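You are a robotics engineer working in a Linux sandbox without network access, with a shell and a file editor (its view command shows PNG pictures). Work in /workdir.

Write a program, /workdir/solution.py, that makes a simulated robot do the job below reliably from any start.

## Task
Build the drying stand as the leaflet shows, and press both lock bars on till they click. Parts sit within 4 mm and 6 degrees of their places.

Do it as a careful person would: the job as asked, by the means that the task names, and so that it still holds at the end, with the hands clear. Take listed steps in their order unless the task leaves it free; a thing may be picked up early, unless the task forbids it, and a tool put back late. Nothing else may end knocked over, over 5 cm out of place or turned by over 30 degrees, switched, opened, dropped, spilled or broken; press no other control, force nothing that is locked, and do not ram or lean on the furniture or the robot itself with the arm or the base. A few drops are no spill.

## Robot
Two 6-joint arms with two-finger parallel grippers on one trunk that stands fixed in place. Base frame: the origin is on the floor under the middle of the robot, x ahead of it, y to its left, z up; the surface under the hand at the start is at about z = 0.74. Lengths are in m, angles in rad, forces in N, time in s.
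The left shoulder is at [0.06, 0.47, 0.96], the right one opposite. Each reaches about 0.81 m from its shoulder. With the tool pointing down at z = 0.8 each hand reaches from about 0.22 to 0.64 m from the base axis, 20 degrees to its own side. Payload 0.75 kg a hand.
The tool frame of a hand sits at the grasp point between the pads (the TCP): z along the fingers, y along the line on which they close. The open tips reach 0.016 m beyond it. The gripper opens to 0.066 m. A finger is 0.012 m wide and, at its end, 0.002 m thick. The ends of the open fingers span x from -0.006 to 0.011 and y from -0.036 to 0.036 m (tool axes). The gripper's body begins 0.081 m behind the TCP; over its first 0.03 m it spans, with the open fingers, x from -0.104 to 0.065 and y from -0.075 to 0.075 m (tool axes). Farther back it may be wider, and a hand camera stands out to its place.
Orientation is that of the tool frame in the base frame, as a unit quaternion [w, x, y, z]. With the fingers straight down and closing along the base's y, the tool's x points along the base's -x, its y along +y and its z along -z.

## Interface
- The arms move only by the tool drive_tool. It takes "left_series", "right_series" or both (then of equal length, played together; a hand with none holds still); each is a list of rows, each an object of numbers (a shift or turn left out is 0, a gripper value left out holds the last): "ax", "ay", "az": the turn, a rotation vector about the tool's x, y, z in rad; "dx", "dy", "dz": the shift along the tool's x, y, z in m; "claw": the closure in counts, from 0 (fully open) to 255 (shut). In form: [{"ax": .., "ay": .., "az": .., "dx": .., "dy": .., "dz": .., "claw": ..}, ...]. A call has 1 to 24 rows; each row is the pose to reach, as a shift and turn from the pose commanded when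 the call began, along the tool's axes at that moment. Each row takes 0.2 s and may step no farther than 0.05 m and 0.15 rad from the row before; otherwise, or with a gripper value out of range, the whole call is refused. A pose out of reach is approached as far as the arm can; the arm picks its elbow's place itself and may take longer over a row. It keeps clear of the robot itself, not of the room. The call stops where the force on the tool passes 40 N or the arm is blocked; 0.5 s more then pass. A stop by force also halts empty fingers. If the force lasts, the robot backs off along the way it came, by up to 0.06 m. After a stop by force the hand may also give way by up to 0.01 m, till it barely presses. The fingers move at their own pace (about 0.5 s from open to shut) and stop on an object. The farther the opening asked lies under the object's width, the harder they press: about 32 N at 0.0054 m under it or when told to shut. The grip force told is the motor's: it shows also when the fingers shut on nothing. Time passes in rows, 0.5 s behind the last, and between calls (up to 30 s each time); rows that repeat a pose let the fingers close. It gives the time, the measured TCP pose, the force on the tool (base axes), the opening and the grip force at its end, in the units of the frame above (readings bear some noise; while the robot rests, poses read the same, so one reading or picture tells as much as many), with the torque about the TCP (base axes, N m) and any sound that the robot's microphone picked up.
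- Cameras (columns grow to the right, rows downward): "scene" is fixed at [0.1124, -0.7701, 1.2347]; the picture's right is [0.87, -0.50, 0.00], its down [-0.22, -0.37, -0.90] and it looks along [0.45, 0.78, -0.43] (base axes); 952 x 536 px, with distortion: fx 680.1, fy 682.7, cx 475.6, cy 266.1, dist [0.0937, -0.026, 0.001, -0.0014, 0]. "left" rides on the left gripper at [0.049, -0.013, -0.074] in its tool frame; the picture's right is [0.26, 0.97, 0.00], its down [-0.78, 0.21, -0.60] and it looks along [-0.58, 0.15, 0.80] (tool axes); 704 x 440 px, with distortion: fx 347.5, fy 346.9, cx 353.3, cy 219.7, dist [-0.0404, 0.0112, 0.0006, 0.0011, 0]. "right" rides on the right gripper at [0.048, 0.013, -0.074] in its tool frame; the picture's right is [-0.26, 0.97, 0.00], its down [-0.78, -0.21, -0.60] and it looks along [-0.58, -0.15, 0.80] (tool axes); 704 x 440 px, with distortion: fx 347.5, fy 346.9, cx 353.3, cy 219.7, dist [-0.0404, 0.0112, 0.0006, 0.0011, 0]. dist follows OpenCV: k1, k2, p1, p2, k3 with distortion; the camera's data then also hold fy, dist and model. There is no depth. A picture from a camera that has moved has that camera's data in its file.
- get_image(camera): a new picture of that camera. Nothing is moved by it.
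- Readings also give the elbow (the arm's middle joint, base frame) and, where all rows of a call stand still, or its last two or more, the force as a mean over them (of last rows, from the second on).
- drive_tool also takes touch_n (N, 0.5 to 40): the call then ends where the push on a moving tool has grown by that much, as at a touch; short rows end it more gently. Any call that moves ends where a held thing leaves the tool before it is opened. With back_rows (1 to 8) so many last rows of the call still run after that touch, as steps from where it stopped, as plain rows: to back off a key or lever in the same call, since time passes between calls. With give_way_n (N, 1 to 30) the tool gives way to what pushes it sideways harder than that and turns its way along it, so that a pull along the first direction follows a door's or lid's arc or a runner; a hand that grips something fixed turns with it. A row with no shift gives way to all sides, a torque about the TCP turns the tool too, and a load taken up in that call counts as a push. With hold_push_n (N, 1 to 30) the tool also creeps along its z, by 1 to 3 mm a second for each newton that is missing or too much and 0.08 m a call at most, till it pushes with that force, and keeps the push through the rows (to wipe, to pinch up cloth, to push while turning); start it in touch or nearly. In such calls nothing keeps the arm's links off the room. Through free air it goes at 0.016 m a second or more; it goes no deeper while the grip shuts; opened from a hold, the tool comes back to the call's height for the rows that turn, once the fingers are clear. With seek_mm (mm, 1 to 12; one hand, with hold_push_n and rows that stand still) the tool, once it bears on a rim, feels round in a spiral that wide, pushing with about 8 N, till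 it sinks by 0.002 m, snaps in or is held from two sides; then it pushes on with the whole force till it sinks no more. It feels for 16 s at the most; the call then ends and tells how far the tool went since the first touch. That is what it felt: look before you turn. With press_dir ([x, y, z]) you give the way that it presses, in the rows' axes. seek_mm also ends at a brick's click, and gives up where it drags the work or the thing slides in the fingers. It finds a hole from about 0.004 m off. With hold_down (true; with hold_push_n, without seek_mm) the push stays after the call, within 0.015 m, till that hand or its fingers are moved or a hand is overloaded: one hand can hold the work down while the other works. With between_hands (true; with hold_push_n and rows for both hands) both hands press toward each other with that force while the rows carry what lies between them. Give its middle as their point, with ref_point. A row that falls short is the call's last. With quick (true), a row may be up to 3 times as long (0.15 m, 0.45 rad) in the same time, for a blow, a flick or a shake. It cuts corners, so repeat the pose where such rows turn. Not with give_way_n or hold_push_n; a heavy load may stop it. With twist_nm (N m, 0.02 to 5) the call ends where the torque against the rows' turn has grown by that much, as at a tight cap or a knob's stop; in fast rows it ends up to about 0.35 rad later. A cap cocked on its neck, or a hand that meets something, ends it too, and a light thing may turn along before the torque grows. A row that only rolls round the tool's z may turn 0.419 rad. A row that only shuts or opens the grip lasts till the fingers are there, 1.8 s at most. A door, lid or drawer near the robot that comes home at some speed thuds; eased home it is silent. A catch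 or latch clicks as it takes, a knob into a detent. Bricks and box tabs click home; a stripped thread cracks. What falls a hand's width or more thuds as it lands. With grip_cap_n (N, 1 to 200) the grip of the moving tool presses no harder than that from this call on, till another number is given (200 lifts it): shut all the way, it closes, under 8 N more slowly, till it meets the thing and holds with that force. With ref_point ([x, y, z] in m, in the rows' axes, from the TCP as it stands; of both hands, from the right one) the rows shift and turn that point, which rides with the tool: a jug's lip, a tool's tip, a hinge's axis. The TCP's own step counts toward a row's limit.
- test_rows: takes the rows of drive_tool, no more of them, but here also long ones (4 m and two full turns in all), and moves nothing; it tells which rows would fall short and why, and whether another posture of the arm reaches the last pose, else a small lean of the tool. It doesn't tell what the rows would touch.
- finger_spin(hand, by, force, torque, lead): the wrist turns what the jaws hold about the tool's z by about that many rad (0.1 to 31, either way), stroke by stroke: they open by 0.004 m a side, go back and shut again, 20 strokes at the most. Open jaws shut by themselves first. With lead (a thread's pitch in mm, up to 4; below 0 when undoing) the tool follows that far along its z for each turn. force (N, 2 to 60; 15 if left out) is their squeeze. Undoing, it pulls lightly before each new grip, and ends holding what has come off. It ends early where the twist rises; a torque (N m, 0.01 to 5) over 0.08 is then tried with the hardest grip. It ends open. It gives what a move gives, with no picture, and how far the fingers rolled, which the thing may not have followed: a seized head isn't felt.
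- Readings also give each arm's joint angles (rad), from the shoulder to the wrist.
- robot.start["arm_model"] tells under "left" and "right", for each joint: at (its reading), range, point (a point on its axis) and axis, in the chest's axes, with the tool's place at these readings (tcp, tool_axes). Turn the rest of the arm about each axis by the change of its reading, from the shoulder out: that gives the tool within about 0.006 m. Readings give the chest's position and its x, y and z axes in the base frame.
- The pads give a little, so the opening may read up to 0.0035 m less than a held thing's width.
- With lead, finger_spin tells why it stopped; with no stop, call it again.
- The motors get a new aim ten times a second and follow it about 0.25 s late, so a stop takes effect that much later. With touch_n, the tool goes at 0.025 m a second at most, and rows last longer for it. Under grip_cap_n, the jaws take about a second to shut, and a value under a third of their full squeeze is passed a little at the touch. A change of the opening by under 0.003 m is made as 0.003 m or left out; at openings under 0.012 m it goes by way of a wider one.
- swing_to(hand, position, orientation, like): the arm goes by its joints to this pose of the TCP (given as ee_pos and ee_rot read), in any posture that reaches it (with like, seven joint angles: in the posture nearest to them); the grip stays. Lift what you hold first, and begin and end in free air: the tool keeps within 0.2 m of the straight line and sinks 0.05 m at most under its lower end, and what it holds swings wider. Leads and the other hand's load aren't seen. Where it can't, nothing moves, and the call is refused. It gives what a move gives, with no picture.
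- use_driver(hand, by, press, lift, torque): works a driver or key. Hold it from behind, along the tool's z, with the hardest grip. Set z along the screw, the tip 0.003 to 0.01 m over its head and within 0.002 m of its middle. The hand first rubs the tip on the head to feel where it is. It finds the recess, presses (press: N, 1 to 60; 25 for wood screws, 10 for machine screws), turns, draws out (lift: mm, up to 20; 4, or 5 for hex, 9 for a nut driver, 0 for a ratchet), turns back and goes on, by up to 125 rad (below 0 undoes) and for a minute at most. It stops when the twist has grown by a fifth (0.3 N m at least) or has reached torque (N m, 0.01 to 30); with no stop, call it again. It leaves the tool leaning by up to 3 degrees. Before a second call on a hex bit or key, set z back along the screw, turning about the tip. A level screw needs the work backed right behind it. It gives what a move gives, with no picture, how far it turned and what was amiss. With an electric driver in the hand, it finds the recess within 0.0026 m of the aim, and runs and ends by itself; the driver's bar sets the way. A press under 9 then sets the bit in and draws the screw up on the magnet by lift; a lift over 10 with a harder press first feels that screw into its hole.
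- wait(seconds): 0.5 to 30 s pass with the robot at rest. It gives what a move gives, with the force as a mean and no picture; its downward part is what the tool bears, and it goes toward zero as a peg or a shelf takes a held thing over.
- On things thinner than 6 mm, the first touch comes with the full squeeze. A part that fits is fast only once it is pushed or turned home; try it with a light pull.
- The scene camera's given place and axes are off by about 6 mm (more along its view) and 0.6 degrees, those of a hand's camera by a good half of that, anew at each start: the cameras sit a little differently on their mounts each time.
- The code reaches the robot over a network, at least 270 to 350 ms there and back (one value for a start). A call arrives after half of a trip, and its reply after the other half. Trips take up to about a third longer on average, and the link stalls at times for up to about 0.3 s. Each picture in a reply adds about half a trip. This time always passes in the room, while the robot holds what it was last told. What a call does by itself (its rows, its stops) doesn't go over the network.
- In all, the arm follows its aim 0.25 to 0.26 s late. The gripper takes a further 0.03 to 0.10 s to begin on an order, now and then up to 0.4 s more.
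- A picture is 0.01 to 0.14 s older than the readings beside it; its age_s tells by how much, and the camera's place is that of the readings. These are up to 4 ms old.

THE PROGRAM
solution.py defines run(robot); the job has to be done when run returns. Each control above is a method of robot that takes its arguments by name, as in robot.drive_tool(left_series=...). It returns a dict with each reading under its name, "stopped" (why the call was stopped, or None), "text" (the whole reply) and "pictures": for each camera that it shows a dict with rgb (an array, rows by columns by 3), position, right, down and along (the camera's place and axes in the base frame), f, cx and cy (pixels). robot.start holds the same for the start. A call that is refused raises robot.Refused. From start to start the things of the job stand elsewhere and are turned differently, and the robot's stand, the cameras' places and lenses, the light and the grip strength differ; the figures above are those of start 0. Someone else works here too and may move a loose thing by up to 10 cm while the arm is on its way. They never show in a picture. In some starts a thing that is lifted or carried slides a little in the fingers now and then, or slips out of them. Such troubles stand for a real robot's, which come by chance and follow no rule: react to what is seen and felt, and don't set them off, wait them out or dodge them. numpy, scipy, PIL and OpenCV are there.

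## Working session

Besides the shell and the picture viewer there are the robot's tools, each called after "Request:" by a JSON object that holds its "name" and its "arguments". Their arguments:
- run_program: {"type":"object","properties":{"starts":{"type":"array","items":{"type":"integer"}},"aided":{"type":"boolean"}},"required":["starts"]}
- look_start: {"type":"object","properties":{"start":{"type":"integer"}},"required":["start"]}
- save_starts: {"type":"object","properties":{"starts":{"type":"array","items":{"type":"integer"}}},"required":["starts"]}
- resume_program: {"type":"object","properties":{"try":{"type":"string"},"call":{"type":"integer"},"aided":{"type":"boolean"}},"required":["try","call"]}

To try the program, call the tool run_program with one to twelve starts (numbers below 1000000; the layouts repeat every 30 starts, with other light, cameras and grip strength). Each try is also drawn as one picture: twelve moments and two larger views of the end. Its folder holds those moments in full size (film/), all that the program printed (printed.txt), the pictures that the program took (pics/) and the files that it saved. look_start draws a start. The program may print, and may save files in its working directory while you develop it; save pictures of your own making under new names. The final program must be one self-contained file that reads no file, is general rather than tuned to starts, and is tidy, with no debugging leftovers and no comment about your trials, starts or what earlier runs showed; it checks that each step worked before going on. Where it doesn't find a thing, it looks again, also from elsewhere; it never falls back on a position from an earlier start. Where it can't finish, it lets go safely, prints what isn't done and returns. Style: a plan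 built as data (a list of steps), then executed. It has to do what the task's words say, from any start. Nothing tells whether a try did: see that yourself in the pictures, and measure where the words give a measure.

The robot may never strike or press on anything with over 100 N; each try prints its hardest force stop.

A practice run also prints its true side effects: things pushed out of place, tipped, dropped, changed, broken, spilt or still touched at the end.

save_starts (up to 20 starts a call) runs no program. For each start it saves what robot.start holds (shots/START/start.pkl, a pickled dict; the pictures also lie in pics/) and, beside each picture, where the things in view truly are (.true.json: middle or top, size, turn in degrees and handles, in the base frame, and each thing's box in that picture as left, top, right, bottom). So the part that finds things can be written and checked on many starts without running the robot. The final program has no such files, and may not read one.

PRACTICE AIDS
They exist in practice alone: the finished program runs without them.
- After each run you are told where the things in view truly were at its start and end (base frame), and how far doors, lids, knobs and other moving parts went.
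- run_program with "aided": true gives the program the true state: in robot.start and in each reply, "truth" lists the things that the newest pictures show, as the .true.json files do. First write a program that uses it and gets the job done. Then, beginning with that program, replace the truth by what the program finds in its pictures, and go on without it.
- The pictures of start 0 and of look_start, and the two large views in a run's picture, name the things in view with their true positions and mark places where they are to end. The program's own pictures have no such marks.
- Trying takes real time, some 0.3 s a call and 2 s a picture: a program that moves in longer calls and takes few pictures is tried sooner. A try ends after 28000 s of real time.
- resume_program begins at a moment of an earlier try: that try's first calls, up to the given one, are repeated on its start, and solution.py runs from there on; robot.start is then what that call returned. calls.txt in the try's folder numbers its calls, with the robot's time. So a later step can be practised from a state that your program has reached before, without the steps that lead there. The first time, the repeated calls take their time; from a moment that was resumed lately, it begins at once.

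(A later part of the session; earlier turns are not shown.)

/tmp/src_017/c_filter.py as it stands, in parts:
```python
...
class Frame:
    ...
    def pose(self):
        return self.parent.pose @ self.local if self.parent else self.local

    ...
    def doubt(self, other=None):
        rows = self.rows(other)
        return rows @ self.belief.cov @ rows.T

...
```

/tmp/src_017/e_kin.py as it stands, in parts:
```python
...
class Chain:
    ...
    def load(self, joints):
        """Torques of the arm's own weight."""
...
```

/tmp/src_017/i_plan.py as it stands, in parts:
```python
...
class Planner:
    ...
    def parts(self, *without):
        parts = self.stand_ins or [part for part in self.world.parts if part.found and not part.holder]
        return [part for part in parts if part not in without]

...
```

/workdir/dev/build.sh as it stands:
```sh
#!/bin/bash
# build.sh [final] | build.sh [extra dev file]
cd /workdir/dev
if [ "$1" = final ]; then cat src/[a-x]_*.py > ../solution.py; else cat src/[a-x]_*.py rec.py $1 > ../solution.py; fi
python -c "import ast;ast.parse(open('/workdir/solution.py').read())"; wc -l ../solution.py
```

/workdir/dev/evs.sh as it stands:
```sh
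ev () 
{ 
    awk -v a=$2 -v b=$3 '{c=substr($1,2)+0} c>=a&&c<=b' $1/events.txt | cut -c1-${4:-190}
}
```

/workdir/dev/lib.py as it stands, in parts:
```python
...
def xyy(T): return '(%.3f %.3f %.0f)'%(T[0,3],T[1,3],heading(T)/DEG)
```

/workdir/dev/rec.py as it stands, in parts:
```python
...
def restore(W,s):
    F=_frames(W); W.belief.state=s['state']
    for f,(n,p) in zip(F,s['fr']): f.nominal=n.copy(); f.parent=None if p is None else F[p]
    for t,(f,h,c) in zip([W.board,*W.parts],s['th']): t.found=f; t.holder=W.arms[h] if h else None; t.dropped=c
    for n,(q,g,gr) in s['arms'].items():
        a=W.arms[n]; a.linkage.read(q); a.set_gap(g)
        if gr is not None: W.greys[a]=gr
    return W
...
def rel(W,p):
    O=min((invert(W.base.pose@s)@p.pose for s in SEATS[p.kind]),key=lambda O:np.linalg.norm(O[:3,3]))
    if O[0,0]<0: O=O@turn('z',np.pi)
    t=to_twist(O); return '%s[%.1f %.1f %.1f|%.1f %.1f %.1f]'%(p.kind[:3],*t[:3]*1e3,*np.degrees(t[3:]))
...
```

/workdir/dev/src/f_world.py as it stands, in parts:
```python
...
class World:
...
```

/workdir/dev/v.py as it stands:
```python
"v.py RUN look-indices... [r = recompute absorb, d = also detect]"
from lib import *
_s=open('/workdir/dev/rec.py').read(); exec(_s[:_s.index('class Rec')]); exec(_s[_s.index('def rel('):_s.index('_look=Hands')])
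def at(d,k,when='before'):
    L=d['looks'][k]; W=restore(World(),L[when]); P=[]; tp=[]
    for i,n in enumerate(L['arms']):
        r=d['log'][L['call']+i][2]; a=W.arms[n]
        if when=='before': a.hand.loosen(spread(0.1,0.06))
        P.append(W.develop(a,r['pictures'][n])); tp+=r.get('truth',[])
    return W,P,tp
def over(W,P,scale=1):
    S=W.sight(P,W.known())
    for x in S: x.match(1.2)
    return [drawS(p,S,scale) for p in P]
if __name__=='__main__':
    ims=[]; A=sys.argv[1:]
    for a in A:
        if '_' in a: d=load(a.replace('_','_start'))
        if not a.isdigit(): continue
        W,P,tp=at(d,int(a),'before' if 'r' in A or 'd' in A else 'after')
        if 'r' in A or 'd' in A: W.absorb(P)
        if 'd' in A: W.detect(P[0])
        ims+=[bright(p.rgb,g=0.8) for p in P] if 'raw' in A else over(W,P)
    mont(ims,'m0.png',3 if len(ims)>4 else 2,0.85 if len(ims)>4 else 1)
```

Request:
{"name": "run_program", "arguments": {"starts": [122,124,127,128,130,131,133,134,138,143,145,149]}}

```text
start 122: the program ran to its end; ended at 836 s after 402 calls; force stops 0; side effects: none; picture: runs/020_start122/film.png
truly, at the start (base frame, m): bamboo stand base middle [0.483, -0.04, 0.758], turned -90.0 degrees; drip tray middle [0.318, -0.04, 0.76], turned -88.0 degrees; stand upright middle [0.325, -0.248, 0.752], turned 2.0 degrees; stand upright middle [0.521, -0.248, 0.752], turned 2.0 degrees; bamboo rail middle [0.403, 0.219, 0.756], turned 0.0 degrees; bamboo rail middle [0.403, 0.185, 0.756], turned 0.0 degrees; bamboo rail middle [0.403, 0.151, 0.756], turned 0.0 degrees; bamboo rail middle [0.403, 0.117, 0.756], turned 0.0 degrees; lock bar middle [0.318, 0.076, 0.753], turned -90.0 degrees; lock bar middle [0.318, -0.156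, 0.753], turned -90.0 degrees; stand parts board middle [0.423, -0.04, 0.748], turned -90.0 degrees; yellow t-shirt middle [0.471, 0.399, 0.772], its own corners (two of the hem, then the upper outer ends) [[0.392, 0.395, 0.741], [0.464, 0.403, 0.741], [0.52, 0.301, 0.741], [0.416, 0.476, 0.741]], the middle of its top edge [0.555, 0.377, 0.745], 20% lying open
truly, at the end (base frame, m): bamboo stand base middle [0.483, -0.04, 0.758], turned -90.0 degrees; drip tray middle [0.482, -0.04, 0.779], turned -90.0 degrees; stand upright middle [0.483, -0.14, 0.834], turned 90.0 degrees; stand upright middle [0.483, 0.06, 0.834], turned -90.0 degrees; bamboo rail middle [0.531, -0.042, 0.9], turned 90.0 degrees; bamboo rail middle [0.435, -0.04, 0.9], turned -90.0 degrees; bamboo rail middle [0.467, -0.041, 0.9], turned -90.0 degrees; bamboo rail middle [0.499, -0.042, 0.9], turned -90.0 degrees; lock bar middle [0.483, 0.06, 0.916], turned -90.0 degrees; lock bar middle [0.483, -0.14, 0.916], turned -90.0 degrees; yellow t-shirt middle [0.471, 0.399, 0.772], its own corners (two of the hem, then the upper outer ends) [[0.392, 0.395, 0.741], [0.464, 0.403, 0.741], [0.52, 0.301, 0.741], [0.416, 0.476, 0.741]], the middle of its top edge [0.555, 0.377, 0.745], 20% lying open

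start 124: the program ran to its end; ended at 674 s after 337 calls; force stops 0; side effects: none; picture: runs/020_start124/film.png
truly, at the start (base frame, m): bamboo stand base middle [0.533, 0.06, 0.758], turned -90.0 degrees; drip tray middle [0.368, 0.06, 0.76], turned -88.0 degrees; stand upright middle [0.375, -0.148, 0.752], turned 2.0 degrees; stand upright middle [0.571, -0.148, 0.752], turned 2.0 degrees; bamboo rail middle [0.453, 0.319, 0.756], turned 0.0 degrees; bamboo rail middle [0.453, 0.285, 0.756], turned 0.0 degrees; bamboo rail middle [0.453, 0.251, 0.756], turned 0.0 degrees; bamboo rail middle [0.453, 0.217, 0.756], turned 0.0 degrees; lock bar middle [0.368, 0.176, 0.753], turned -90.0 degrees; lock bar middle [0.368, -0.056, 0.753], turned -90.0 degrees; yellow t-shirt middle [0.521, 0.499, 0.772], its own corners (two of the hem, then the upper outer ends) [[0.442, 0.495, 0.741], [0.514, 0.503, 0.741], [0.57, 0.401, 0.741], [0.466, 0.576, 0.741]], the middle of its top edge [0.605, 0.477, 0.745], 20% lying open; stand parts board middle [0.473, 0.06, 0.748], turned -90.0 degrees
truly, at the end (base frame, m): bamboo stand base middle [0.533, 0.06, 0.758], turned -90.0 degrees; drip tray middle [0.533, 0.06, 0.779], turned -90.0 degrees; stand upright middle [0.533, -0.04, 0.834], turned 90.0 degrees; stand upright middle [0.533, 0.159, 0.834], turned -90.0 degrees; bamboo rail middle [0.55, 0.058, 0.9], turned 90.0 degrees; bamboo rail middle [0.518, 0.059, 0.9], turned 90.0 degrees; bamboo rail middle [0.485, 0.058, 0.9], turned 90.0 degrees; bamboo rail middle [0.582, 0.059, 0.9], turned -90.0 degrees; lock bar middle [0.533, 0.159, 0.916], turned -90.0 degrees; lock bar middle [0.533, -0.04, 0.916], turned -90.0 degrees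; yellow t-shirt middle [0.521, 0.499, 0.772], its own corners (two of the hem, then the upper outer ends) [[0.442, 0.495, 0.741], [0.514, 0.503, 0.741], [0.57, 0.401, 0.741], [0.466, 0.576, 0.741]], the middle of its top edge [0.605, 0.477, 0.745], 20% lying open

start 127: the program ran to its end; ended at 724 s after 329 calls; force stops 0; side effects: none; picture: runs/020_start127/film.png
truly, at the start (base frame, m): bamboo stand base middle [0.483, -0.14, 0.758], turned -90.0 degrees; drip tray middle [0.318, -0.14, 0.76], turned -88.0 degrees; stand upright middle [0.325, -0.348, 0.752], turned 2.0 degrees; stand upright middle [0.521, -0.348, 0.752], turned 2.0 degrees; bamboo rail middle [0.403, 0.119, 0.756], turned 0.0 degrees; bamboo rail middle [0.403, 0.085, 0.756], turned 0.0 degrees; bamboo rail middle [0.403, 0.051, 0.756], turned 0.0 degrees; bamboo rail middle [0.403, 0.017, 0.756], turned 0.0 degrees; lock bar middle [0.318, -0.024, 0.753], turned -90.0 degrees; lock bar middle [0.318, -0.256, 0.753], turned -90.0 degrees; stand parts board middle [0.423, -0.14, 0.748], turned -90.0 degrees; yellow t-shirt middle [0.471, 0.299, 0.772], its own corners (two of the hem, then the upper outer ends) [[0.392, 0.295, 0.741], [0.464, 0.303, 0.741], [0.52, 0.201, 0.741], [0.416, 0.376, 0.741]], the middle of its top edge [0.555, 0.277, 0.745], 20% lying open; drying stand leaflet middle [0.753, -0.179, 0.873], turned -91.0 degrees
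truly, at the end (base frame, m): bamboo stand base middle [0.483, -0.14, 0.758], turned -90.0 degrees; drip tray middle [0.484, -0.139, 0.779], turned 90.0 degrees; stand upright middle [0.483, -0.04, 0.834], turned 90.0 degrees; stand upright middle [0.483, -0.239, 0.835], turned 90.0 degrees; bamboo rail middle [0.435, -0.139, 0.9], turned -90.0 degrees; bamboo rail middle [0.467, -0.14, 0.9], turned 90.0 degrees; bamboo rail middle [0.499, -0.14, 0.9], turned 90.0 degrees; bamboo rail middle [0.531, -0.141, 0.9], turned 90.0 degrees; lock bar middle [0.483, -0.04, 0.916], turned -91.0 degrees; lock bar middle [0.483, -0.239, 0.916], turned -90.0 degrees; yellow t-shirt middle [0.471, 0.299, 0.772], its own corners (two of the hem, then the upper outer ends) [[0.392, 0.295, 0.741], [0.464, 0.303, 0.741], [0.52, 0.201, 0.741], [0.416, 0.376, 0.741]], the middle of its top edge [0.555, 0.277, 0.745], 20% lying open; stand parts board middle [0.423, -0.14, 0.748], turned -90.0 degrees; folded yellow t-shirt middle [0.498, 0.56, 0.771], turned -89.0 degrees; folded yellow t-shirt middle [0.508, 0.564, 0.75], turned -91.0 degrees
truly, parts that move: blue mailer right front ear turns from 90 (shut) to 0 (open) degrees: -0 at the start, -0 to -0 on the way, -0 at the end; blue mailer right inner wall turns from 90 (shut) to 0 (open) degrees: 0 at the start, 0 to 0 on the way, 0 at the end

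start 128: the program ran to its end; ended at 690 s after 344 calls; force stops 0; side effects: none; picture: runs/020_start128/film.png
truly, at the start (base frame, m): bamboo stand base middle [0.483, 0.01, 0.758], turned -90.0 degrees; drip tray middle [0.318, 0.01, 0.76], turned -88.0 degrees; stand upright middle [0.325, -0.198, 0.752], turned 2.0 degrees; stand upright middle [0.521, -0.198, 0.752], turned 2.0 degrees; bamboo rail middle [0.403, 0.269, 0.756], turned 0.0 degrees; bamboo rail middle [0.403, 0.235, 0.756], turned 0.0 degrees; bamboo rail middle [0.403, 0.201, 0.756], turned 0.0 degrees; bamboo rail middle [0.403, 0.167, 0.756], turned 0.0 degrees; lock bar middle [0.318, 0.126, 0.753], turned -90.0 degrees; lock bar middle [0.318, -0.106, 0.753], turned -90.0 degrees; stand parts board middle [0.423, 0.01, 0.748], turned -90.0 degrees; yellow t-shirt middle [0.471, 0.449, 0.772], its own corners (two of the hem, then the upper outer ends) [[0.392, 0.445, 0.741], [0.464, 0.453, 0.741], [0.52, 0.351, 0.741], [0.416, 0.526, 0.741]], the middle of its top edge [0.555, 0.427, 0.745], 20% lying open
truly, at the end (base frame, m): bamboo stand base middle [0.483, 0.01, 0.758], turned -90.0 degrees; drip tray middle [0.482, 0.011, 0.779], turned -90.0 degrees; stand upright middle [0.483, -0.09, 0.834], turned 90.0 degrees; stand upright middle [0.483, 0.11, 0.835], turned -90.0 degrees; bamboo rail middle [0.531, 0.009, 0.9], turned 90.0 degrees; bamboo rail middle [0.499, 0.011, 0.9], turned 90.0 degrees; bamboo rail middle [0.435, 0.01, 0.9], turned 90.0 degrees; bamboo rail middle [0.467, 0.01, 0.9], turned -90.0 degrees; lock bar middle [0.483, 0.111, 0.916], turned -90.0 degrees; lock bar middle [0.483, -0.09, 0.916], turned -90.0 degrees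; yellow t-shirt middle [0.471, 0.449, 0.772], its own corners (two of the hem, then the upper outer ends) [[0.392, 0.445, 0.741], [0.464, 0.453, 0.741], [0.52, 0.351, 0.741], [0.416, 0.526, 0.741]], the middle of its top edge [0.555, 0.427, 0.745], 20% lying open
truly, parts that move: blue mailer right front ear turns from 90 (shut) to 0 (open) degrees: -0 at the start, -0 to -0 on the way, -0 at the end; blue mailer right outer wall turns from 90 (shut) to 0 (open) degrees: 0 at the start, 0 to 0 on the way, 0 at the end; blue mailer right back ear turns from 90 (shut) to 0 (open) degrees: 0 at the start, 0 to 0 on the way, 0 at the end; blue mailer front wall turns from 90 (shut) to 0 (open) degrees: 0 at the start, 0 to 0 on the way, 0 at the end

start 130: the program ran to its end; ended at 898 s after 386 calls; force stops 0; side effects: none; picture: runs/020_start130/film.png
truly, at the start (base frame, m): bamboo stand base middle [0.583, -0.09, 0.758], turned -90.0 degrees; drip tray middle [0.418, -0.09, 0.76], turned -88.0 degrees; stand upright middle [0.425, -0.298, 0.752], turned 2.0 degrees; stand upright middle [0.621, -0.298, 0.752], turned 2.0 degrees; bamboo rail middle [0.477, 0.194, 0.751], turned -176.0 degrees; bamboo rail middle [0.503, 0.135, 0.756], turned 0.0 degrees; bamboo rail middle [0.503, 0.101, 0.756], turned 0.0 degrees; bamboo rail middle [0.503, 0.067, 0.756], turned 0.0 degrees; lock bar middle [0.418, 0.026, 0.753], turned -90.0 degrees; lock bar middle [0.418, -0.206, 0.753], turned -90.0 degrees; stand parts board middle [0.523, -0.09, 0.748], turned -90.0 degrees
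truly, at the end (base frame, m): bamboo stand base middle [0.546, -0.085, 0.758], turned -107.0 degrees; drip tray middle [0.545, -0.086, 0.779], turned -107.0 degrees; stand upright middle [0.575, 0.011, 0.834], turned 73.0 degrees; stand upright middle [0.516, -0.181, 0.834], turned 73.0 degrees; bamboo rail middle [0.5, -0.07, 0.9], turned 73.0 degrees; bamboo rail middle [0.53, -0.082, 0.9], turned -107.0 degrees; bamboo rail middle [0.561, -0.09, 0.9], turned -107.0 degrees; bamboo rail middle [0.591, -0.1, 0.9], turned 73.0 degrees; lock bar middle [0.575, 0.011, 0.916], turned -107.0 degrees; lock bar middle [0.516, -0.181, 0.916], turned -107.0 degrees; yellow t-shirt middle [0.571, 0.349, 0.772], its own corners (two of the hem, then the upper outer ends) [[0.492, 0.345, 0.741], [0.564, 0.353, 0.741], [0.62, 0.251, 0.741], [0.516, 0.426, 0.741]], the middle of its top edge [0.655, 0.327, 0.745], 20% lying open

start 131: the program ran to its end; ended at 684 s after 323 calls; force stops 0; side effects: none; picture: runs/020_start131/film.png
truly, at the start (base frame, m): bamboo stand base middle [0.533, 0.06, 0.758], turned -90.0 degrees; drip tray middle [0.362, 0.079, 0.76], turned 8.0 degrees; stand upright middle [0.375, -0.148, 0.752], turned 2.0 degrees; stand upright middle [0.571, -0.148, 0.752], turned 2.0 degrees; bamboo rail middle [0.453, 0.319, 0.756], turned 0.0 degrees; bamboo rail middle [0.453, 0.285, 0.756], turned 0.0 degrees; bamboo rail middle [0.453, 0.251, 0.756], turned 0.0 degrees; bamboo rail middle [0.453, 0.217, 0.756], turned 0.0 degrees; lock bar middle [0.368, 0.176, 0.753], turned -90.0 degrees; lock bar middle [0.368, -0.056, 0.753], turned -90.0 degrees; stand parts board middle [0.473, 0.06, 0.748], turned -90.0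 degrees; yellow t-shirt middle [0.521, 0.499, 0.772], its own corners (two of the hem, then the upper outer ends) [[0.442, 0.495, 0.741], [0.514, 0.503, 0.741], [0.57, 0.401, 0.741], [0.466, 0.576, 0.741]], the middle of its top edge [0.605, 0.477, 0.745], 20% lying open
truly, at the end (base frame, m): bamboo stand base middle [0.533, 0.06, 0.758], turned -90.0 degrees; drip tray middle [0.532, 0.061, 0.779], turned -90.0 degrees; stand upright middle [0.533, -0.04, 0.834], turned 90.0 degrees; stand upright middle [0.533, 0.16, 0.835], turned -90.0 degrees; bamboo rail middle [0.581, 0.06, 0.9], turned 90.0 degrees; bamboo rail middle [0.549, 0.06, 0.9], turned 90.0 degrees; bamboo rail middle [0.485, 0.06, 0.9], turned 90.0 degrees; bamboo rail middle [0.517, 0.062, 0.9], turned -90.0 degrees; lock bar middle [0.533, 0.161, 0.916], turned -90.0 degrees; lock bar middle [0.533, -0.04, 0.916], turned -90.0 degrees; yellow t-shirt middle [0.521, 0.499, 0.772], its own corners (two of the hem, then the upper outer ends) [[0.442, 0.495, 0.741], [0.514, 0.503, 0.741], [0.57, 0.401, 0.741], [0.466, 0.576, 0.741]], the middle of its top edge [0.605, 0.477, 0.745], 20% lying open

start 133: the program ran to its end; ended at 1116 s after 495 calls; force stops 0; side effects: none; picture: runs/020_start133/film.png
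truly, at the start (base frame, m): bamboo stand base middle [0.598, 0.069, 0.758], turned -8.0 degrees; drip tray middle [0.368, 0.06, 0.76], turned -88.0 degrees; stand upright middle [0.375, -0.148, 0.752], turned 2.0 degrees; stand upright middle [0.571, -0.148, 0.752], turned 2.0 degrees; bamboo rail middle [0.453, 0.319, 0.756], turned 0.0 degrees; bamboo rail middle [0.453, 0.285, 0.756], turned 0.0 degrees; bamboo rail middle [0.453, 0.251, 0.756], turned 0.0 degrees; bamboo rail middle [0.453, 0.217, 0.756], turned 0.0 degrees; lock bar middle [0.368, 0.176, 0.753], turned -90.0 degrees; lock bar middle [0.368, -0.056, 0.753], turned -90.0 degrees; stand parts board middle [0.473, 0.06, 0.748], turned -90.0 degrees; yellow t-shirt middle [0.521, 0.499, 0.772], its own corners (two of the hem, then the upper outer ends) [[0.442, 0.495, 0.741], [0.514, 0.503, 0.741], [0.57, 0.401, 0.741], [0.466, 0.576, 0.741]], the middle of its top edge [0.605, 0.477, 0.745], 20% lying open
truly, at the end (base frame, m): bamboo stand base middle [0.471, 0.084, 0.758], turned 14.0 degrees; drip tray middle [0.471, 0.083, 0.779], turned 14.0 degrees; stand upright middle [0.569, 0.107, 0.834], turned 14.0 degrees; stand upright middle [0.374, 0.06, 0.834], turned 14.0 degrees; bamboo rail middle [0.473, 0.068, 0.9], turned -166.0 degrees; bamboo rail middle [0.481, 0.037, 0.9], turned -166.0 degrees; bamboo rail middle [0.467, 0.099, 0.9], turned -166.0 degrees; bamboo rail middle [0.458, 0.13, 0.9], turned -166.0 degrees; lock bar middle [0.569, 0.107, 0.916], turned -166.0 degrees; lock bar middle [0.374, 0.06, 0.916], turned 14.0 degrees; yellow t-shirt middle [0.521, 0.499, 0.772], its own corners (two of the hem, then the upper outer ends) [[0.442, 0.495, 0.741], [0.514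, 0.503, 0.741], [0.57, 0.401, 0.741], [0.466, 0.576, 0.741]], the middle of its top edge [0.605, 0.477, 0.745], 20% lying open

start 134: the program ran to its end; ended at 770 s after 351 calls; force stops 0; side effects: none; picture: runs/020_start134/film.png
truly, at the start (base frame, m): bamboo stand base middle [0.486, -0.09, 0.758], turned -90.0 degrees; drip tray middle [0.321, -0.089, 0.76], turned -88.0 degrees; stand upright middle [0.328, -0.297, 0.752], turned 2.0 degrees; stand upright middle [0.524, -0.298, 0.752], turned 2.0 degrees; bamboo rail middle [0.407, 0.169, 0.756], turned 0.0 degrees; bamboo rail middle [0.407, 0.135, 0.756], turned 0.0 degrees; bamboo rail middle [0.407, 0.101, 0.756], turned 0.0 degrees; bamboo rail middle [0.407, 0.067, 0.756], turned 0.0 degrees; lock bar middle [0.322, 0.027, 0.753], turned -90.0 degrees; lock bar middle [0.321, -0.205, 0.753], turned -90.0 degrees; yellow t-shirt middle [0.471, 0.35, 0.772], its own corners (two of the hem, then the upper outer ends) [[0.392, 0.345, 0.741], [0.464, 0.354, 0.741], [0.52, 0.251, 0.741], [0.416, 0.426, 0.741]], the middle of its top edge [0.555, 0.327, 0.745], 20% lying open; stand parts board middle [0.426, -0.09, 0.748], turned -90.0 degrees; drying stand leaflet middle [0.765, -0.149, 0.873], turned -94.0 degrees
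truly, at the end (base frame, m): bamboo stand base middle [0.486, -0.09, 0.758], turned -90.0 degrees; drip tray middle [0.486, -0.09, 0.779], turned 90.0 degrees; stand upright middle [0.487, 0.01, 0.834], turned 90.0 degrees; stand upright middle [0.485, -0.19, 0.834], turned 90.0 degrees; bamboo rail middle [0.47, -0.089, 0.9], turned -90.0 degrees; bamboo rail middle [0.438, -0.089, 0.9], turned -90.0 degrees; bamboo rail middle [0.502, -0.09, 0.9], turned -90.0 degrees; bamboo rail middle [0.534, -0.09, 0.9], turned 90.0 degrees; lock bar middle [0.485, -0.189, 0.916], turned -90.0 degrees; lock bar middle [0.487, 0.01, 0.916], turned -91.0 degrees; yellow t-shirt middle [0.471, 0.35, 0.772], its own corners (two of the hem, then the upper outer ends) [[0.392, 0.345, 0.741], [0.464, 0.354, 0.741], [0.52, 0.251, 0.741], [0.416, 0.426, 0.741]], the middle of its top edge [0.555, 0.327, 0.745], 20% lying open; stand parts board middle [0.426, -0.09, 0.748], turned -90.0 degrees

start 138: the program ran to its end; ended at 795 s after 357 calls; force stops 0; side effects: none; picture: runs/020_start138/film.png
truly, at the start (base frame, m): bamboo stand base middle [0.515, -0.089, 0.758], turned 81.0 degrees; drip tray middle [0.318, -0.09, 0.76], turned -88.0 degrees; stand upright middle [0.326, -0.298, 0.752], turned 2.0 degrees; stand upright middle [0.522, -0.298, 0.752], turned 2.0 degrees; bamboo rail middle [0.403, 0.169, 0.756], turned 0.0 degrees; bamboo rail middle [0.403, 0.135, 0.756], turned 0.0 degrees; bamboo rail middle [0.403, 0.101, 0.756], turned 0.0 degrees; bamboo rail middle [0.403, 0.067, 0.756], turned 0.0 degrees; lock bar middle [0.318, 0.026, 0.753], turned -90.0 degrees; lock bar middle [0.318, -0.206, 0.753], turned -90.0 degrees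; stand parts board middle [0.423, -0.09, 0.748], turned -90.0 degrees; yellow t-shirt middle [0.471, 0.35, 0.772], its own corners (two of the hem, then the upper outer ends) [[0.392, 0.345, 0.741], [0.464, 0.354, 0.741], [0.52, 0.251, 0.741], [0.416, 0.426, 0.741]], the middle of its top edge [0.555, 0.327, 0.745], 20% lying open
truly, at the end (base frame, m): bamboo stand base middle [0.515, -0.089, 0.758], turned 81.0 degrees; drip tray middle [0.516, -0.088, 0.779], turned 81.0 degrees; stand upright middle [0.498, -0.188, 0.835], turned 81.0 degrees; stand upright middle [0.531, 0.01, 0.834], turned 80.0 degrees; bamboo rail middle [0.468, -0.08, 0.9], turned -99.0 degrees; bamboo rail middle [0.5, -0.085, 0.9], turned -99.0 degrees; bamboo rail middle [0.531, -0.091, 0.9], turned 81.0 degrees; bamboo rail middle [0.563, -0.096, 0.9], turned 80.0 degrees; lock bar middle [0.498, -0.188, 0.916], turned -99.0 degrees; lock bar middle [0.531, 0.01, 0.916], turned -100.0 degrees; yellow t-shirt middle [0.471, 0.35, 0.772], its own corners (two of the hem, then the upper outer ends) [[0.392, 0.345, 0.741], [0.464, 0.354, 0.741], [0.52, 0.251, 0.741], [0.416, 0.426, 0.741]], the middle of its top edge [0.555, 0.327, 0.745], 20% lying open; stand parts board middle [0.423, -0.09, 0.748], turned -90.0 degrees

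start 143: the program ran to its end; ended at 727 s after 328 calls; force stops 0; side effects: none; picture: runs/020_start143/film.png
truly, at the start (base frame, m): bamboo stand base middle [0.483, -0.14, 0.758], turned -90.0 degrees; drip tray middle [0.318, -0.14, 0.76], turned -88.0 degrees; stand upright middle [0.326, -0.348, 0.752], turned 2.0 degrees; stand upright middle [0.522, -0.348, 0.752], turned 2.0 degrees; bamboo rail middle [0.403, 0.119, 0.756], turned 0.0 degrees; bamboo rail middle [0.403, 0.085, 0.756], turned 0.0 degrees; bamboo rail middle [0.403, 0.051, 0.756], turned 0.0 degrees; bamboo rail middle [0.403, 0.017, 0.756], turned 0.0 degrees; lock bar middle [0.318, -0.024, 0.753], turned -90.0 degrees; lock bar middle [0.318, -0.256, 0.753], turned -90.0 degrees; stand parts board middle [0.423, -0.14, 0.748], turned -90.0 degrees; yellow t-shirt middle [0.471, 0.3, 0.772], its own corners (two of the hem, then the upper outer ends) [[0.392, 0.295, 0.741], [0.464, 0.304, 0.741], [0.52, 0.201, 0.741], [0.416, 0.376, 0.741]], the middle of its top edge [0.555, 0.277, 0.745], 20% lying open
truly, at the end (base frame, m): bamboo stand base middle [0.483, -0.14, 0.758], turned -90.0 degrees; drip tray middle [0.483, -0.14, 0.779], turned 90.0 degrees; stand upright middle [0.483, -0.04, 0.835], turned 90.0 degrees; stand upright middle [0.483, -0.24, 0.834], turned 90.0 degrees; bamboo rail middle [0.435, -0.139, 0.9], turned -90.0 degrees; bamboo rail middle [0.467, -0.139, 0.9], turned 90.0 degrees; bamboo rail middle [0.499, -0.141, 0.9], turned 90.0 degrees; bamboo rail middle [0.531, -0.139, 0.9], turned 90.0 degrees; lock bar middle [0.483, -0.041, 0.916], turned -91.0 degrees; lock bar middle [0.483, -0.24, 0.916], turned -90.0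 degrees; yellow t-shirt middle [0.471, 0.3, 0.772], its own corners (two of the hem, then the upper outer ends) [[0.392, 0.295, 0.741], [0.464, 0.304, 0.741], [0.52, 0.201, 0.741], [0.416, 0.376, 0.741]], the middle of its top edge [0.555, 0.277, 0.745], 20% lying open; stand parts board middle [0.423, -0.14, 0.748], turned -90.0 degrees

start 145: the program ran to its end; ended at 900 s after 404 calls; force stops 0; side effects: none; picture: runs/020_start145/film.png
truly, at the start (base frame, m): bamboo stand base middle [0.538, 0.02, 0.758], turned 153.0 degrees; drip tray middle [0.318, 0.01, 0.76], turned -88.0 degrees; stand upright middle [0.325, -0.198, 0.752], turned 2.0 degrees; stand upright middle [0.521, -0.198, 0.752], turned 2.0 degrees; bamboo rail middle [0.403, 0.269, 0.756], turned 0.0 degrees; bamboo rail middle [0.403, 0.235, 0.756], turned 0.0 degrees; bamboo rail middle [0.403, 0.201, 0.756], turned 0.0 degrees; bamboo rail middle [0.403, 0.167, 0.756], turned 0.0 degrees; lock bar middle [0.318, 0.126, 0.753], turned -90.0 degrees; lock bar middle [0.318, -0.106, 0.753], turned -90.0 degrees; yellow t-shirt middle [0.471, 0.449, 0.772], its own corners (two of the hem, then the upper outer ends) [[0.392, 0.445, 0.741], [0.464, 0.453, 0.741], [0.52, 0.351, 0.741], [0.416, 0.526, 0.741]], the middle of its top edge [0.555, 0.427, 0.745], 20% lying open; stand parts board middle [0.423, 0.01, 0.748], turned -90.0 degrees
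truly, at the end (base frame, m): bamboo stand base middle [0.427, 0.002, 0.758], turned 177.0 degrees; drip tray middle [0.427, 0.003, 0.779], turned -3.0 degrees; stand upright middle [0.527, -0.003, 0.834], turned -3.0 degrees; stand upright middle [0.328, 0.008, 0.834], turned -4.0 degrees; bamboo rail middle [0.426, -0.046, 0.9], turned 177.0 degrees; bamboo rail middle [0.431, 0.05, 0.9], turned 177.0 degrees; bamboo rail middle [0.428, 0.018, 0.9], turned 177.0 degrees; bamboo rail middle [0.427, -0.014, 0.9], turned 177.0 degrees; lock bar middle [0.328, 0.008, 0.916], turned 176.0 degrees; lock bar middle [0.527, -0.003, 0.916], turned 177.0 degrees; yellow t-shirt middle [0.471, 0.449, 0.772], its own corners (two of the hem, then the upper outer ends) [[0.392, 0.445, 0.741], [0.464, 0.453, 0.741], [0.52, 0.351, 0.741], [0.416, 0.526, 0.741]], the middle of its top edge [0.555, 0.427, 0.745], 20% lying open

start 149: the program ran to its end; ended at 795 s after 353 calls; force stops 0; side effects: none; picture: runs/020_start149/film.png
truly, at the start (base frame, m): bamboo stand base middle [0.536, -0.07, 0.758], turned -173.0 degrees; drip tray middle [0.318, -0.09, 0.76], turned -88.0 degrees; stand upright middle [0.325, -0.298, 0.752], turned 1.0 degrees; stand upright middle [0.521, -0.298, 0.752], turned 1.0 degrees; bamboo rail middle [0.403, 0.169, 0.756], turned 0.0 degrees; bamboo rail middle [0.403, 0.135, 0.756], turned 0.0 degrees; bamboo rail middle [0.403, 0.101, 0.756], turned 0.0 degrees; bamboo rail middle [0.403, 0.067, 0.756], turned 0.0 degrees; lock bar middle [0.318, 0.026, 0.753], turned -90.0 degrees; lock bar middle [0.318, -0.206, 0.753], turned -90.0 degrees; stand parts board middle [0.423, -0.09, 0.748], turned -90.0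 degrees; yellow t-shirt middle [0.471, 0.349, 0.772], its own corners (two of the hem, then the upper outer ends) [[0.392, 0.345, 0.741], [0.464, 0.353, 0.741], [0.52, 0.251, 0.741], [0.416, 0.426, 0.741]], the middle of its top edge [0.555, 0.327, 0.745], 20% lying open; drying stand leaflet middle [0.79, -0.077, 0.873], turned -89.0 degrees
truly, at the end (base frame, m): bamboo stand base middle [0.354, -0.094, 0.758], turned -174.0 degrees; drip tray middle [0.354, -0.095, 0.779], turned 6.0 degrees; stand upright middle [0.255, -0.104, 0.834], turned 6.0 degrees; stand upright middle [0.454, -0.084, 0.834], turned 6.0 degrees; bamboo rail middle [0.357, -0.11, 0.9], turned -174.0 degrees; bamboo rail middle [0.351, -0.046, 0.9], turned 6.0 degrees; bamboo rail middle [0.354, -0.078, 0.9], turned 6.0 degrees; bamboo rail middle [0.36, -0.142, 0.9], turned 6.0 degrees; lock bar middle [0.255, -0.104, 0.916], turned 7.0 degrees; lock bar middle [0.454, -0.084, 0.916], turned -174.0 degrees; yellow t-shirt middle [0.471, 0.349, 0.772], its own corners (two of the hem, then the upper outer ends) [[0.392, 0.345, 0.741], [0.464, 0.353, 0.741], [0.52, 0.251, 0.741], [0.416, 0.426, 0.741]], the middle of its top edge [0.555, 0.327, 0.745], 20% lying open; stand parts board middle [0.423, -0.09, 0.748], turned -90.0 degrees
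```

```bash
cd /workdir/dev; ./build.sh final; cp ../solution.py /tmp/solution_020_final.py; cp -r src /tmp/src_020
cat > rep.sh <<'E'
#!/bin/bash
cd /workdir/runs
for d in $(ls -d $1_start* | sort -t t -k3 -n); do echo "== ${d#*start} $(grep -c ' grasp ' $d/events.txt) grasps $(grep -c ' slide ' $d/events.txt) slides $(grep -c 'SOUND snap' $d/events.txt) snaps $(grep -c 'SOUND thud' $d/events.txt) thuds $(grep -h '^The stand\|^Not done' $d/printed.txt | cut -c1-18) $(tail -1 $d/events.txt | cut -d' ' -f1-3)"; grep -v '^ *$\|^The stand' $d/printed.txt | cut -c1-130 | uniq -c | head -${2:-5}; done
E
./rep.sh 020 8; grep -v "glide\|  look" ../runs/020_start133/events.txt | cut -c1-110 | grep -v "open_f\|back_off\|watch"
```

```text
2346 ../solution.py
== 122 13 grasps 3 slides 2 snaps 0 thuds The stand is built c402 L81 t836
== 124 11 grasps 0 slides 2 snaps 0 thuds The stand is built c337 L73 t674
      1 set lock bar 2 on its pegs: the bar is not where it was
== 127 9 grasps 0 slides 2 snaps 0 thuds The stand is built c329 L65 t724
== 128 11 grasps 1 slides 2 snaps 0 thuds The stand is built c344 L73 t690
== 130 14 grasps 0 slides 2 snaps 0 thuds The stand is built c386 L82 t898
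      1 lay the tray into the base: the tray is not where it was
      1 lay rail 1 into its notches: the rail is not where it was
== 131 10 grasps 0 slides 2 snaps 0 thuds The stand is built c323 L68 t684
== 133 17 grasps 2 slides 2 snaps 0 thuds The stand is built c495 L99 t1116
      1 keep the laid rails centred: the rail is not where it was
      1 lay rail 2 into its notches: the rail is not where it was
== 134 10 grasps 0 slides 2 snaps 0 thuds The stand is built c351 L68 t770
== 138 11 grasps 0 slides 2 snaps 0 thuds Not done: lay the  c357 L73 t795
      8 lay the tray into the base: no hand can bring the tray to its place
      1 Not done: lay the tray into the base
== 143 9 grasps 0 slides 2 snaps 0 thuds The stand is built c328 L66 t727
== 145 14 grasps 2 slides 2 snaps 0 thuds The stand is built c404 L80 t900
      1 lay rail 3 into its notches: the rail is not between the fingers
== 149 12 grasps 0 slides 2 snaps 1 thuds The stand is built c353 L78 t795
      1 stand upright 1 in its slot: the upright is not between the fingers
c10 L3 t22   FOUND board base tray upright upright bar bar rail rail rail
c21 L7 t57   FOUND rail[-14. 261.   7.]
c27 L9 t76 grasp left tray#1 cost 2.0 lean 35 roll -0
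c37 L11 t102 insert left [0.    0.    0.019]
c59 L15 t145 tow left base#0 cost 17.8 lean 18 roll 0
c60 L15 t177 grasp left base#0 cost 17.8 lean 18 roll 0
c76 L17 t216 examine 1
c80 L18 t229 tow left base#0 cost 12.0 lean 35 roll 0
c82 L18 t250 grasp left base#0 cost 12.0 lean 35 roll 0
c96 L20 t277 examine 1
c98 L21 t279 tow left base#0 cost 11.0 lean -0 roll -0
c98 L21 t279 grasp left base#0 cost 11.0 lean -0 roll -0
c112 L23 t319 examine 1
c114 L24 t324 grasp right upright#3 cost 1.2 lean 30 roll -0
c123 L26 t348 insert right [-0.1    0.     0.006]
c143 L30 t382 grasp left upright#3 cost 1.1 lean -50 roll 0
c155 L32 t420 insert left [0.1   0.    0.006]
c176 L36 t457 grasp right upright#2 cost 3.8 lean -27 roll -0
c186 L38 t484 lay_down right [ 0.276 -0.14   0.752]
c193 L40 t496 grasp right upright#2 cost 1.4 lean 30 roll -0
c203 L42 t516 insert right [-0.1    0.     0.006]
c226 L46 t563 grasp left rail#8 cost 0.4 lean 20 roll 0
c236 L48 t584 insert left [ 0.    -0.048  0.155]
c255 L52 t624 inspect 
c255 L52 t624 examine 2
c263 L54 t651 grasp left rail#9 cost 0.2 lean 20 roll -0
c272 L56 t669 insert left [ 0.    -0.016  0.155]
c290 L60 t700 slide left rail#9 cost 0.3 lean 34 roll 10
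c290 L60 t700 grasp left rail#9 cost 0.3 lean 34 roll 10
c303 L62 t726 examine 1
c306 L63 t734 slide left rail#9 cost 0.4 lean 35 roll 10
c306 L63 t734 grasp left rail#9 cost 0.4 lean 35 roll 10
c308 L64 t738 TROUBLE the rail is not where it was
c308 L64 t738 inspect 
c308 L64 t738 examine 2
c314 L66 t755 grasp left rail#9 cost 0.8 lean 42 roll 1
c318 L67 t768 TROUBLE the rail is not where it was
c318 L67 t768 grasp left rail#6 cost 0.2 lean 20 roll -10
c329 L69 t794 insert left [0.    0.016 0.155]
c350 L73 t830 grasp left rail#7 cost 0.1 lean 0 roll 0
c361 L75 t854 insert left [0.    0.048 0.155]
c382 L79 t888 grasp left bar#4 cost 1.6 lean -28 roll 0
c393 L81 t914 insert left [0.1   0.    0.164]
c442 L90 t1000 press left
c445 L90 t1005 SOUND snap
c450 L91 t1011 grasp right bar#5 cost 1.2 lean -28 roll -0
c463 L93 t1045 insert right [-0.1    0.     0.164]
c479 L96 t1077 press right
c483 L96 t1084 SOUND snap
c488 L97 t1090 examine 2
c495 L99 t1116 END tra[-0.2 0.5 -1.1|0.3 0.2 0.1] upr[-0.4 0.5 0.3|-0.0 -0.0 -0.4] upr[0.5 0.0 -0.6|-0.0 0.2 -
```

```bash
cd /workdir/dev && . ./evs.sh; ev ../runs/020_start138 335 360 220 | grep -v glide; cat > hist.py <<'E'
"hist.py RUN part L0 L1: offset of a part from its seat by look"
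from v import *
run,i,a,b=sys.argv[1],*map(int,sys.argv[2:5]); d=load(run.replace('_','_start'))
for L,l in list(enumerate(d['looks']))[a:b]:
    W=restore(World(),l['after']); p=W.parts[i]
    print('L%d'%L,''.join(x[0] for x in l['arms']),rel(W,p) if i else '','H' if p.holder else '','' if p.found else 'LOST','base',xyy(W.base.pose),'z%.4f'%W.base.pose[2,3],'sd',(np.sqrt(np.diag(p.doubt(W.base)))[:3]*1e3).round(1))
E
python hist.py 020_138 1 60 80; python hist.py 020_133 8 48 56;  python hist.py 020_133 9 56 72
```

```text
c335 L67 t749   look r+l 0.6s bar5:0.81/193 bar[-2.3 -1.0 38.1|0.2 0.1 -0.1]
c338 L68 t752   look r+l 0.9s bar5:0.80/188 bar[-2.3 0.3 13.3|0.4 0.4 -0.1]
c343 L69 t759   look r+l 1.3s bar5:0.82/187 bar[-0.8 -0.5 0.1|0.2 0.2 0.2]
c344 L70 t763 press right
c345 L70 t764 SOUND snap
c345 L70 t764 open_fingers right 0.026000000000000002
c347 L70 t768 back_off right
c350 L70 t770   look r+l 0.6s  
c350 L71 t770 inspect 
c350 L71 t770 examine 2
c353 L71 t779   look l 0.4s  
c356 L72 t790   look r 0.7s upr2:0.53/67 
c357 L73 t795 END tra[-1.3 2.0 -8.9|5.7 5.2 -1.3] upr[-0.1 0.1 -0.2|0.2 -0.0 -0.4] upr[-1.1 1.0 -0.5|0.3 -0.1 -0.2] bar[0.1 -0.6 -0.2|0.1 -0.2 -0.4] bar[-1.1 -0.1 -0.9|0.3 1.1 -0.1] rai[0.7 -0.5 -0.2|0.4 -0.0 -0.1] rai[-
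L60 l tra[0.7 -0.5 -0.2|-0.0 -0.0 0.3]   base (0.526 -0.100 81) z0.7465 sd [0.1 0.  0.1]
L61 lr tra[0.7 -0.5 -0.2|-0.0 -0.0 0.3]   base (0.526 -0.100 81) z0.7465 sd [0.1 0.  0.1]
L62 lr tra[0.7 -0.5 -0.2|-0.0 -0.0 0.3]   base (0.526 -0.100 81) z0.7465 sd [0.1 0.  0.1]
L63 lr tra[0.7 -0.5 -0.2|-0.0 -0.0 0.3]   base (0.526 -0.100 81) z0.7465 sd [0.1 0.  0.1]
L64 lr tra[0.7 -0.5 -0.2|-0.0 -0.0 0.3]   base (0.526 -0.100 80) z0.7465 sd [0.1 0.  0.1]
L65 r tra[0.7 -0.5 -0.2|-0.0 -0.0 0.3]   base (0.526 -0.100 80) z0.7465 sd [0.1 0.  0.1]
L66 r tra[0.7 -0.5 -0.2|-0.0 -0.0 0.3]   base (0.526 -0.100 80) z0.7465 sd [0.1 0.  0.1]
L67 rl tra[0.6 -0.5 -0.3|-0.0 -0.0 0.3]   base (0.526 -0.100 81) z0.7465 sd [0.1 0.  0.1]
L68 rl tra[0.4 17.9 -6.2|2.3 3.0 -1.5]   base (0.526 -0.100 81) z0.7465 sd [0.6 1.5 2.9]
L69 rl tra[-0.2 9.2 -5.5|2.6 2.9 -1.4]   base (0.526 -0.100 81) z0.7465 sd [0.8 3.1 5.5]
L70 rl tra[0.0 9.0 -5.7|2.8 2.9 -1.4]   base (0.526 -0.100 81) z0.7465 sd [0.8 3.1 5.5]
L71 l tra[-0.7 2.4 -9.3|7.3 6.9 -3.2]   base (0.526 -0.100 81) z0.7465 sd [0.9 0.9 1.9]
L72 r tra[-1.3 2.0 -8.9|5.7 5.2 -1.3]   base (0.526 -0.100 81) z0.7465 sd [0.6 0.8 1.8]
L48 lr rai[-2.6 1.2 42.5|-20.4 0.3 -0.0] H  base (0.450 0.093 15) z0.7467 sd [0.6 0.4 0.2]
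L49 lr rai[-0.4 1.2 20.0|-19.9 -0.1 -0.1] H  base (0.450 0.093 15) z0.7467 sd [0.5 0.3 0.2]
L50 lr rai[-1.4 1.8 6.8|-19.8 0.2 -0.1] H  base (0.450 0.093 15) z0.7466 sd [0.5 0.3 0.2]
L51 lr rai[-1.8 -1.6 -6.0|-0.4 -0.3 0.2]   base (0.450 0.093 15) z0.7466 sd [0.6 0.2 0.2]
L52 r rai[1.3 2.7 -4.7|-0.4 0.4 0.3]   base (0.450 0.093 15) z0.7467 sd [0.8 0.5 0.5]
L53 r rai[-1.0 1.9 -1.9|-0.4 0.4 0.4]   base (0.450 0.093 15) z0.7467 sd [0.4 0.4 0.3]
L54 l rai[-1.0 1.9 -1.9|-0.4 0.4 0.4]   base (0.450 0.093 15) z0.7467 sd [0.4 0.4 0.3]
L55 l rai[-1.0 1.9 -1.9|-0.4 0.4 0.4]   base (0.450 0.093 15) z0.7467 sd [0.4 0.4 0.3]
L56 lr rai[-1.6 -0.1 43.2|-9.9 0.6 0.0] H  base (0.450 0.093 15) z0.7467 sd [0.5 0.4 0.3]
L57 lr rai[-0.1 0.4 20.6|-10.0 -0.0 0.2] H  base (0.451 0.093 15) z0.7467 sd [0.4 0.3 0.2]
L58 lr rai[-1.6 0.6 8.7|-10.0 0.1 -0.1] H  base (0.451 0.093 15) z0.7467 sd [0.5 0.3 0.2]
L59 lr rai[-2.5 0.8 -0.6|-0.0 0.2 -0.0]   base (0.451 0.093 15) z0.7467 sd [0.4 0.2 0.2]
L60 l rai[-1.7 0.5 -0.6|-0.0 0.1 -0.2]   base (0.451 0.093 15) z0.7467 sd [0.5 0.3 0.8]
L61 l rai[-1.7 0.5 -0.6|0.0 0.1 -0.2]   base (0.450 0.093 15) z0.7467 sd [0.5 0.3 0.7]
L62 l rai[-5.0 -0.0 -0.2|-0.3 -0.5 0.1]   base (0.450 0.093 15) z0.7467 sd [0.5 0.5 1.4]
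L63 l rai[-6.4 3.5 18.3|-0.4 -12.7 2.7]   base (0.450 0.093 15) z0.7467 sd [3.1 1.3 4.9]
L64 l rai[-6.9 2.9 16.3|-0.4 -12.0 2.3]   base (0.450 0.093 15) z0.7467 sd [0.7 0.5 1.7]
L65 r rai[-1.4 -8.9 12.0|-1.6 -6.9 -5.0]   base (0.450 0.093 15) z0.7467 sd [3.6 3.1 3.9]
L66 l rai[-1.9 0.4 2.6|-0.9 -1.9 0.2]   base (0.450 0.093 15) z0.7467 sd [0.4 0.3 1.5]
L67 l rai[-2.0 0.3 2.6|-0.9 -1.9 0.2]   base (0.450 0.093 15) z0.7467 sd [0.4 0.3 1.5]
L68 l rai[-2.0 0.2 2.6|-0.9 -1.9 0.2]   base (0.450 0.093 15) z0.7467 sd [0.4 0.3 1.5]
L69 lr rai[-1.9 0.1 -0.6|-0.9 0.1 -0.0]   base (0.450 0.093 15) z0.7467 sd [0.3 0.2 0.3]
L70 lr rai[-1.9 0.0 -0.5|-0.9 0.1 -0.1]   base (0.450 0.093 15) z0.7467 sd [0.3 0.2 0.2]
L71 lr rai[-1.8 0.0 -0.4|-1.0 0.1 -0.1]   base (0.450 0.093 15) z0.7466 sd [0.3 0.2 0.2]
```

```bash
cd /workdir/dev && python v.py 020_133 62 63 020_138 68 71 72; . ./evs.sh; ev ../runs/020_start133 286 310 170
```

```text
c287 L59 t698 back_off left
c288 L59 t700     glide err [-0.3  0.6 -0.1] F [ 2. -2.  0.] gap 19.8 
c290 L59 t700   look l+r 1.6s bar5:0.48/15 
c290 L60 t700 slide left rail#9 cost 0.3 lean 34 roll 10
c290 L60 t700 grasp left rail#9 cost 0.3 lean 34 roll 10
c292 L60 t705   look l 0.4s  
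c293 L61 t709     glide err [-1.   1.3 -1.5] F [-2.  4. -2.] gap 20.0 
c294 L61 t709   look l 0.3s  
c295 L62 t712     glide err [-0.9  1.4 -0.1] F [ 0.  1. -1.] gap 20.0 
c296 L62 t713     glide err [-2.1  1.4 -1. ] F [-4.  5. -2.] gap 14.0 
c297 L62 t715     glide err [-1.6  0.6 -0.4] F [-0. -1.  0.] gap 14.0 
c299 L62 t718     glide err [-1.6 -1.  -1.1] F [ 6. -7.  1.] gap 8.8 rai[-1.8 0.6 -0.9|-0.2 0.1 -0.3]
c300 L62 t720     glide err [-1.5 -0.9 -1. ] F [ 2. -3. -1.] gap 8.8 rai[-1.6 0.7 -0.7|-0.2 0.1 -0.4]
c300 L62 t720 open_fingers left 0.02
c302 L62 t723 back_off left
c303 L62 t726     glide err [-1.2  1.6 -1. ] F [ 1. -2.  0.] gap 19.8 
c303 L62 t726 examine 1
c306 L62 t734   look l 0.3s  
c306 L63 t734 slide left rail#9 cost 0.4 lean 35 roll 10
c306 L63 t734 grasp left rail#9 cost 0.4 lean 35 roll 10
c308 L63 t738   look l 0.8s  
c308 L64 t738 TROUBLE the rail is not where it was
c308 L64 t738 inspect 
c308 L64 t738 examine 2
c310 L64 t742   look l 0.4s  
```

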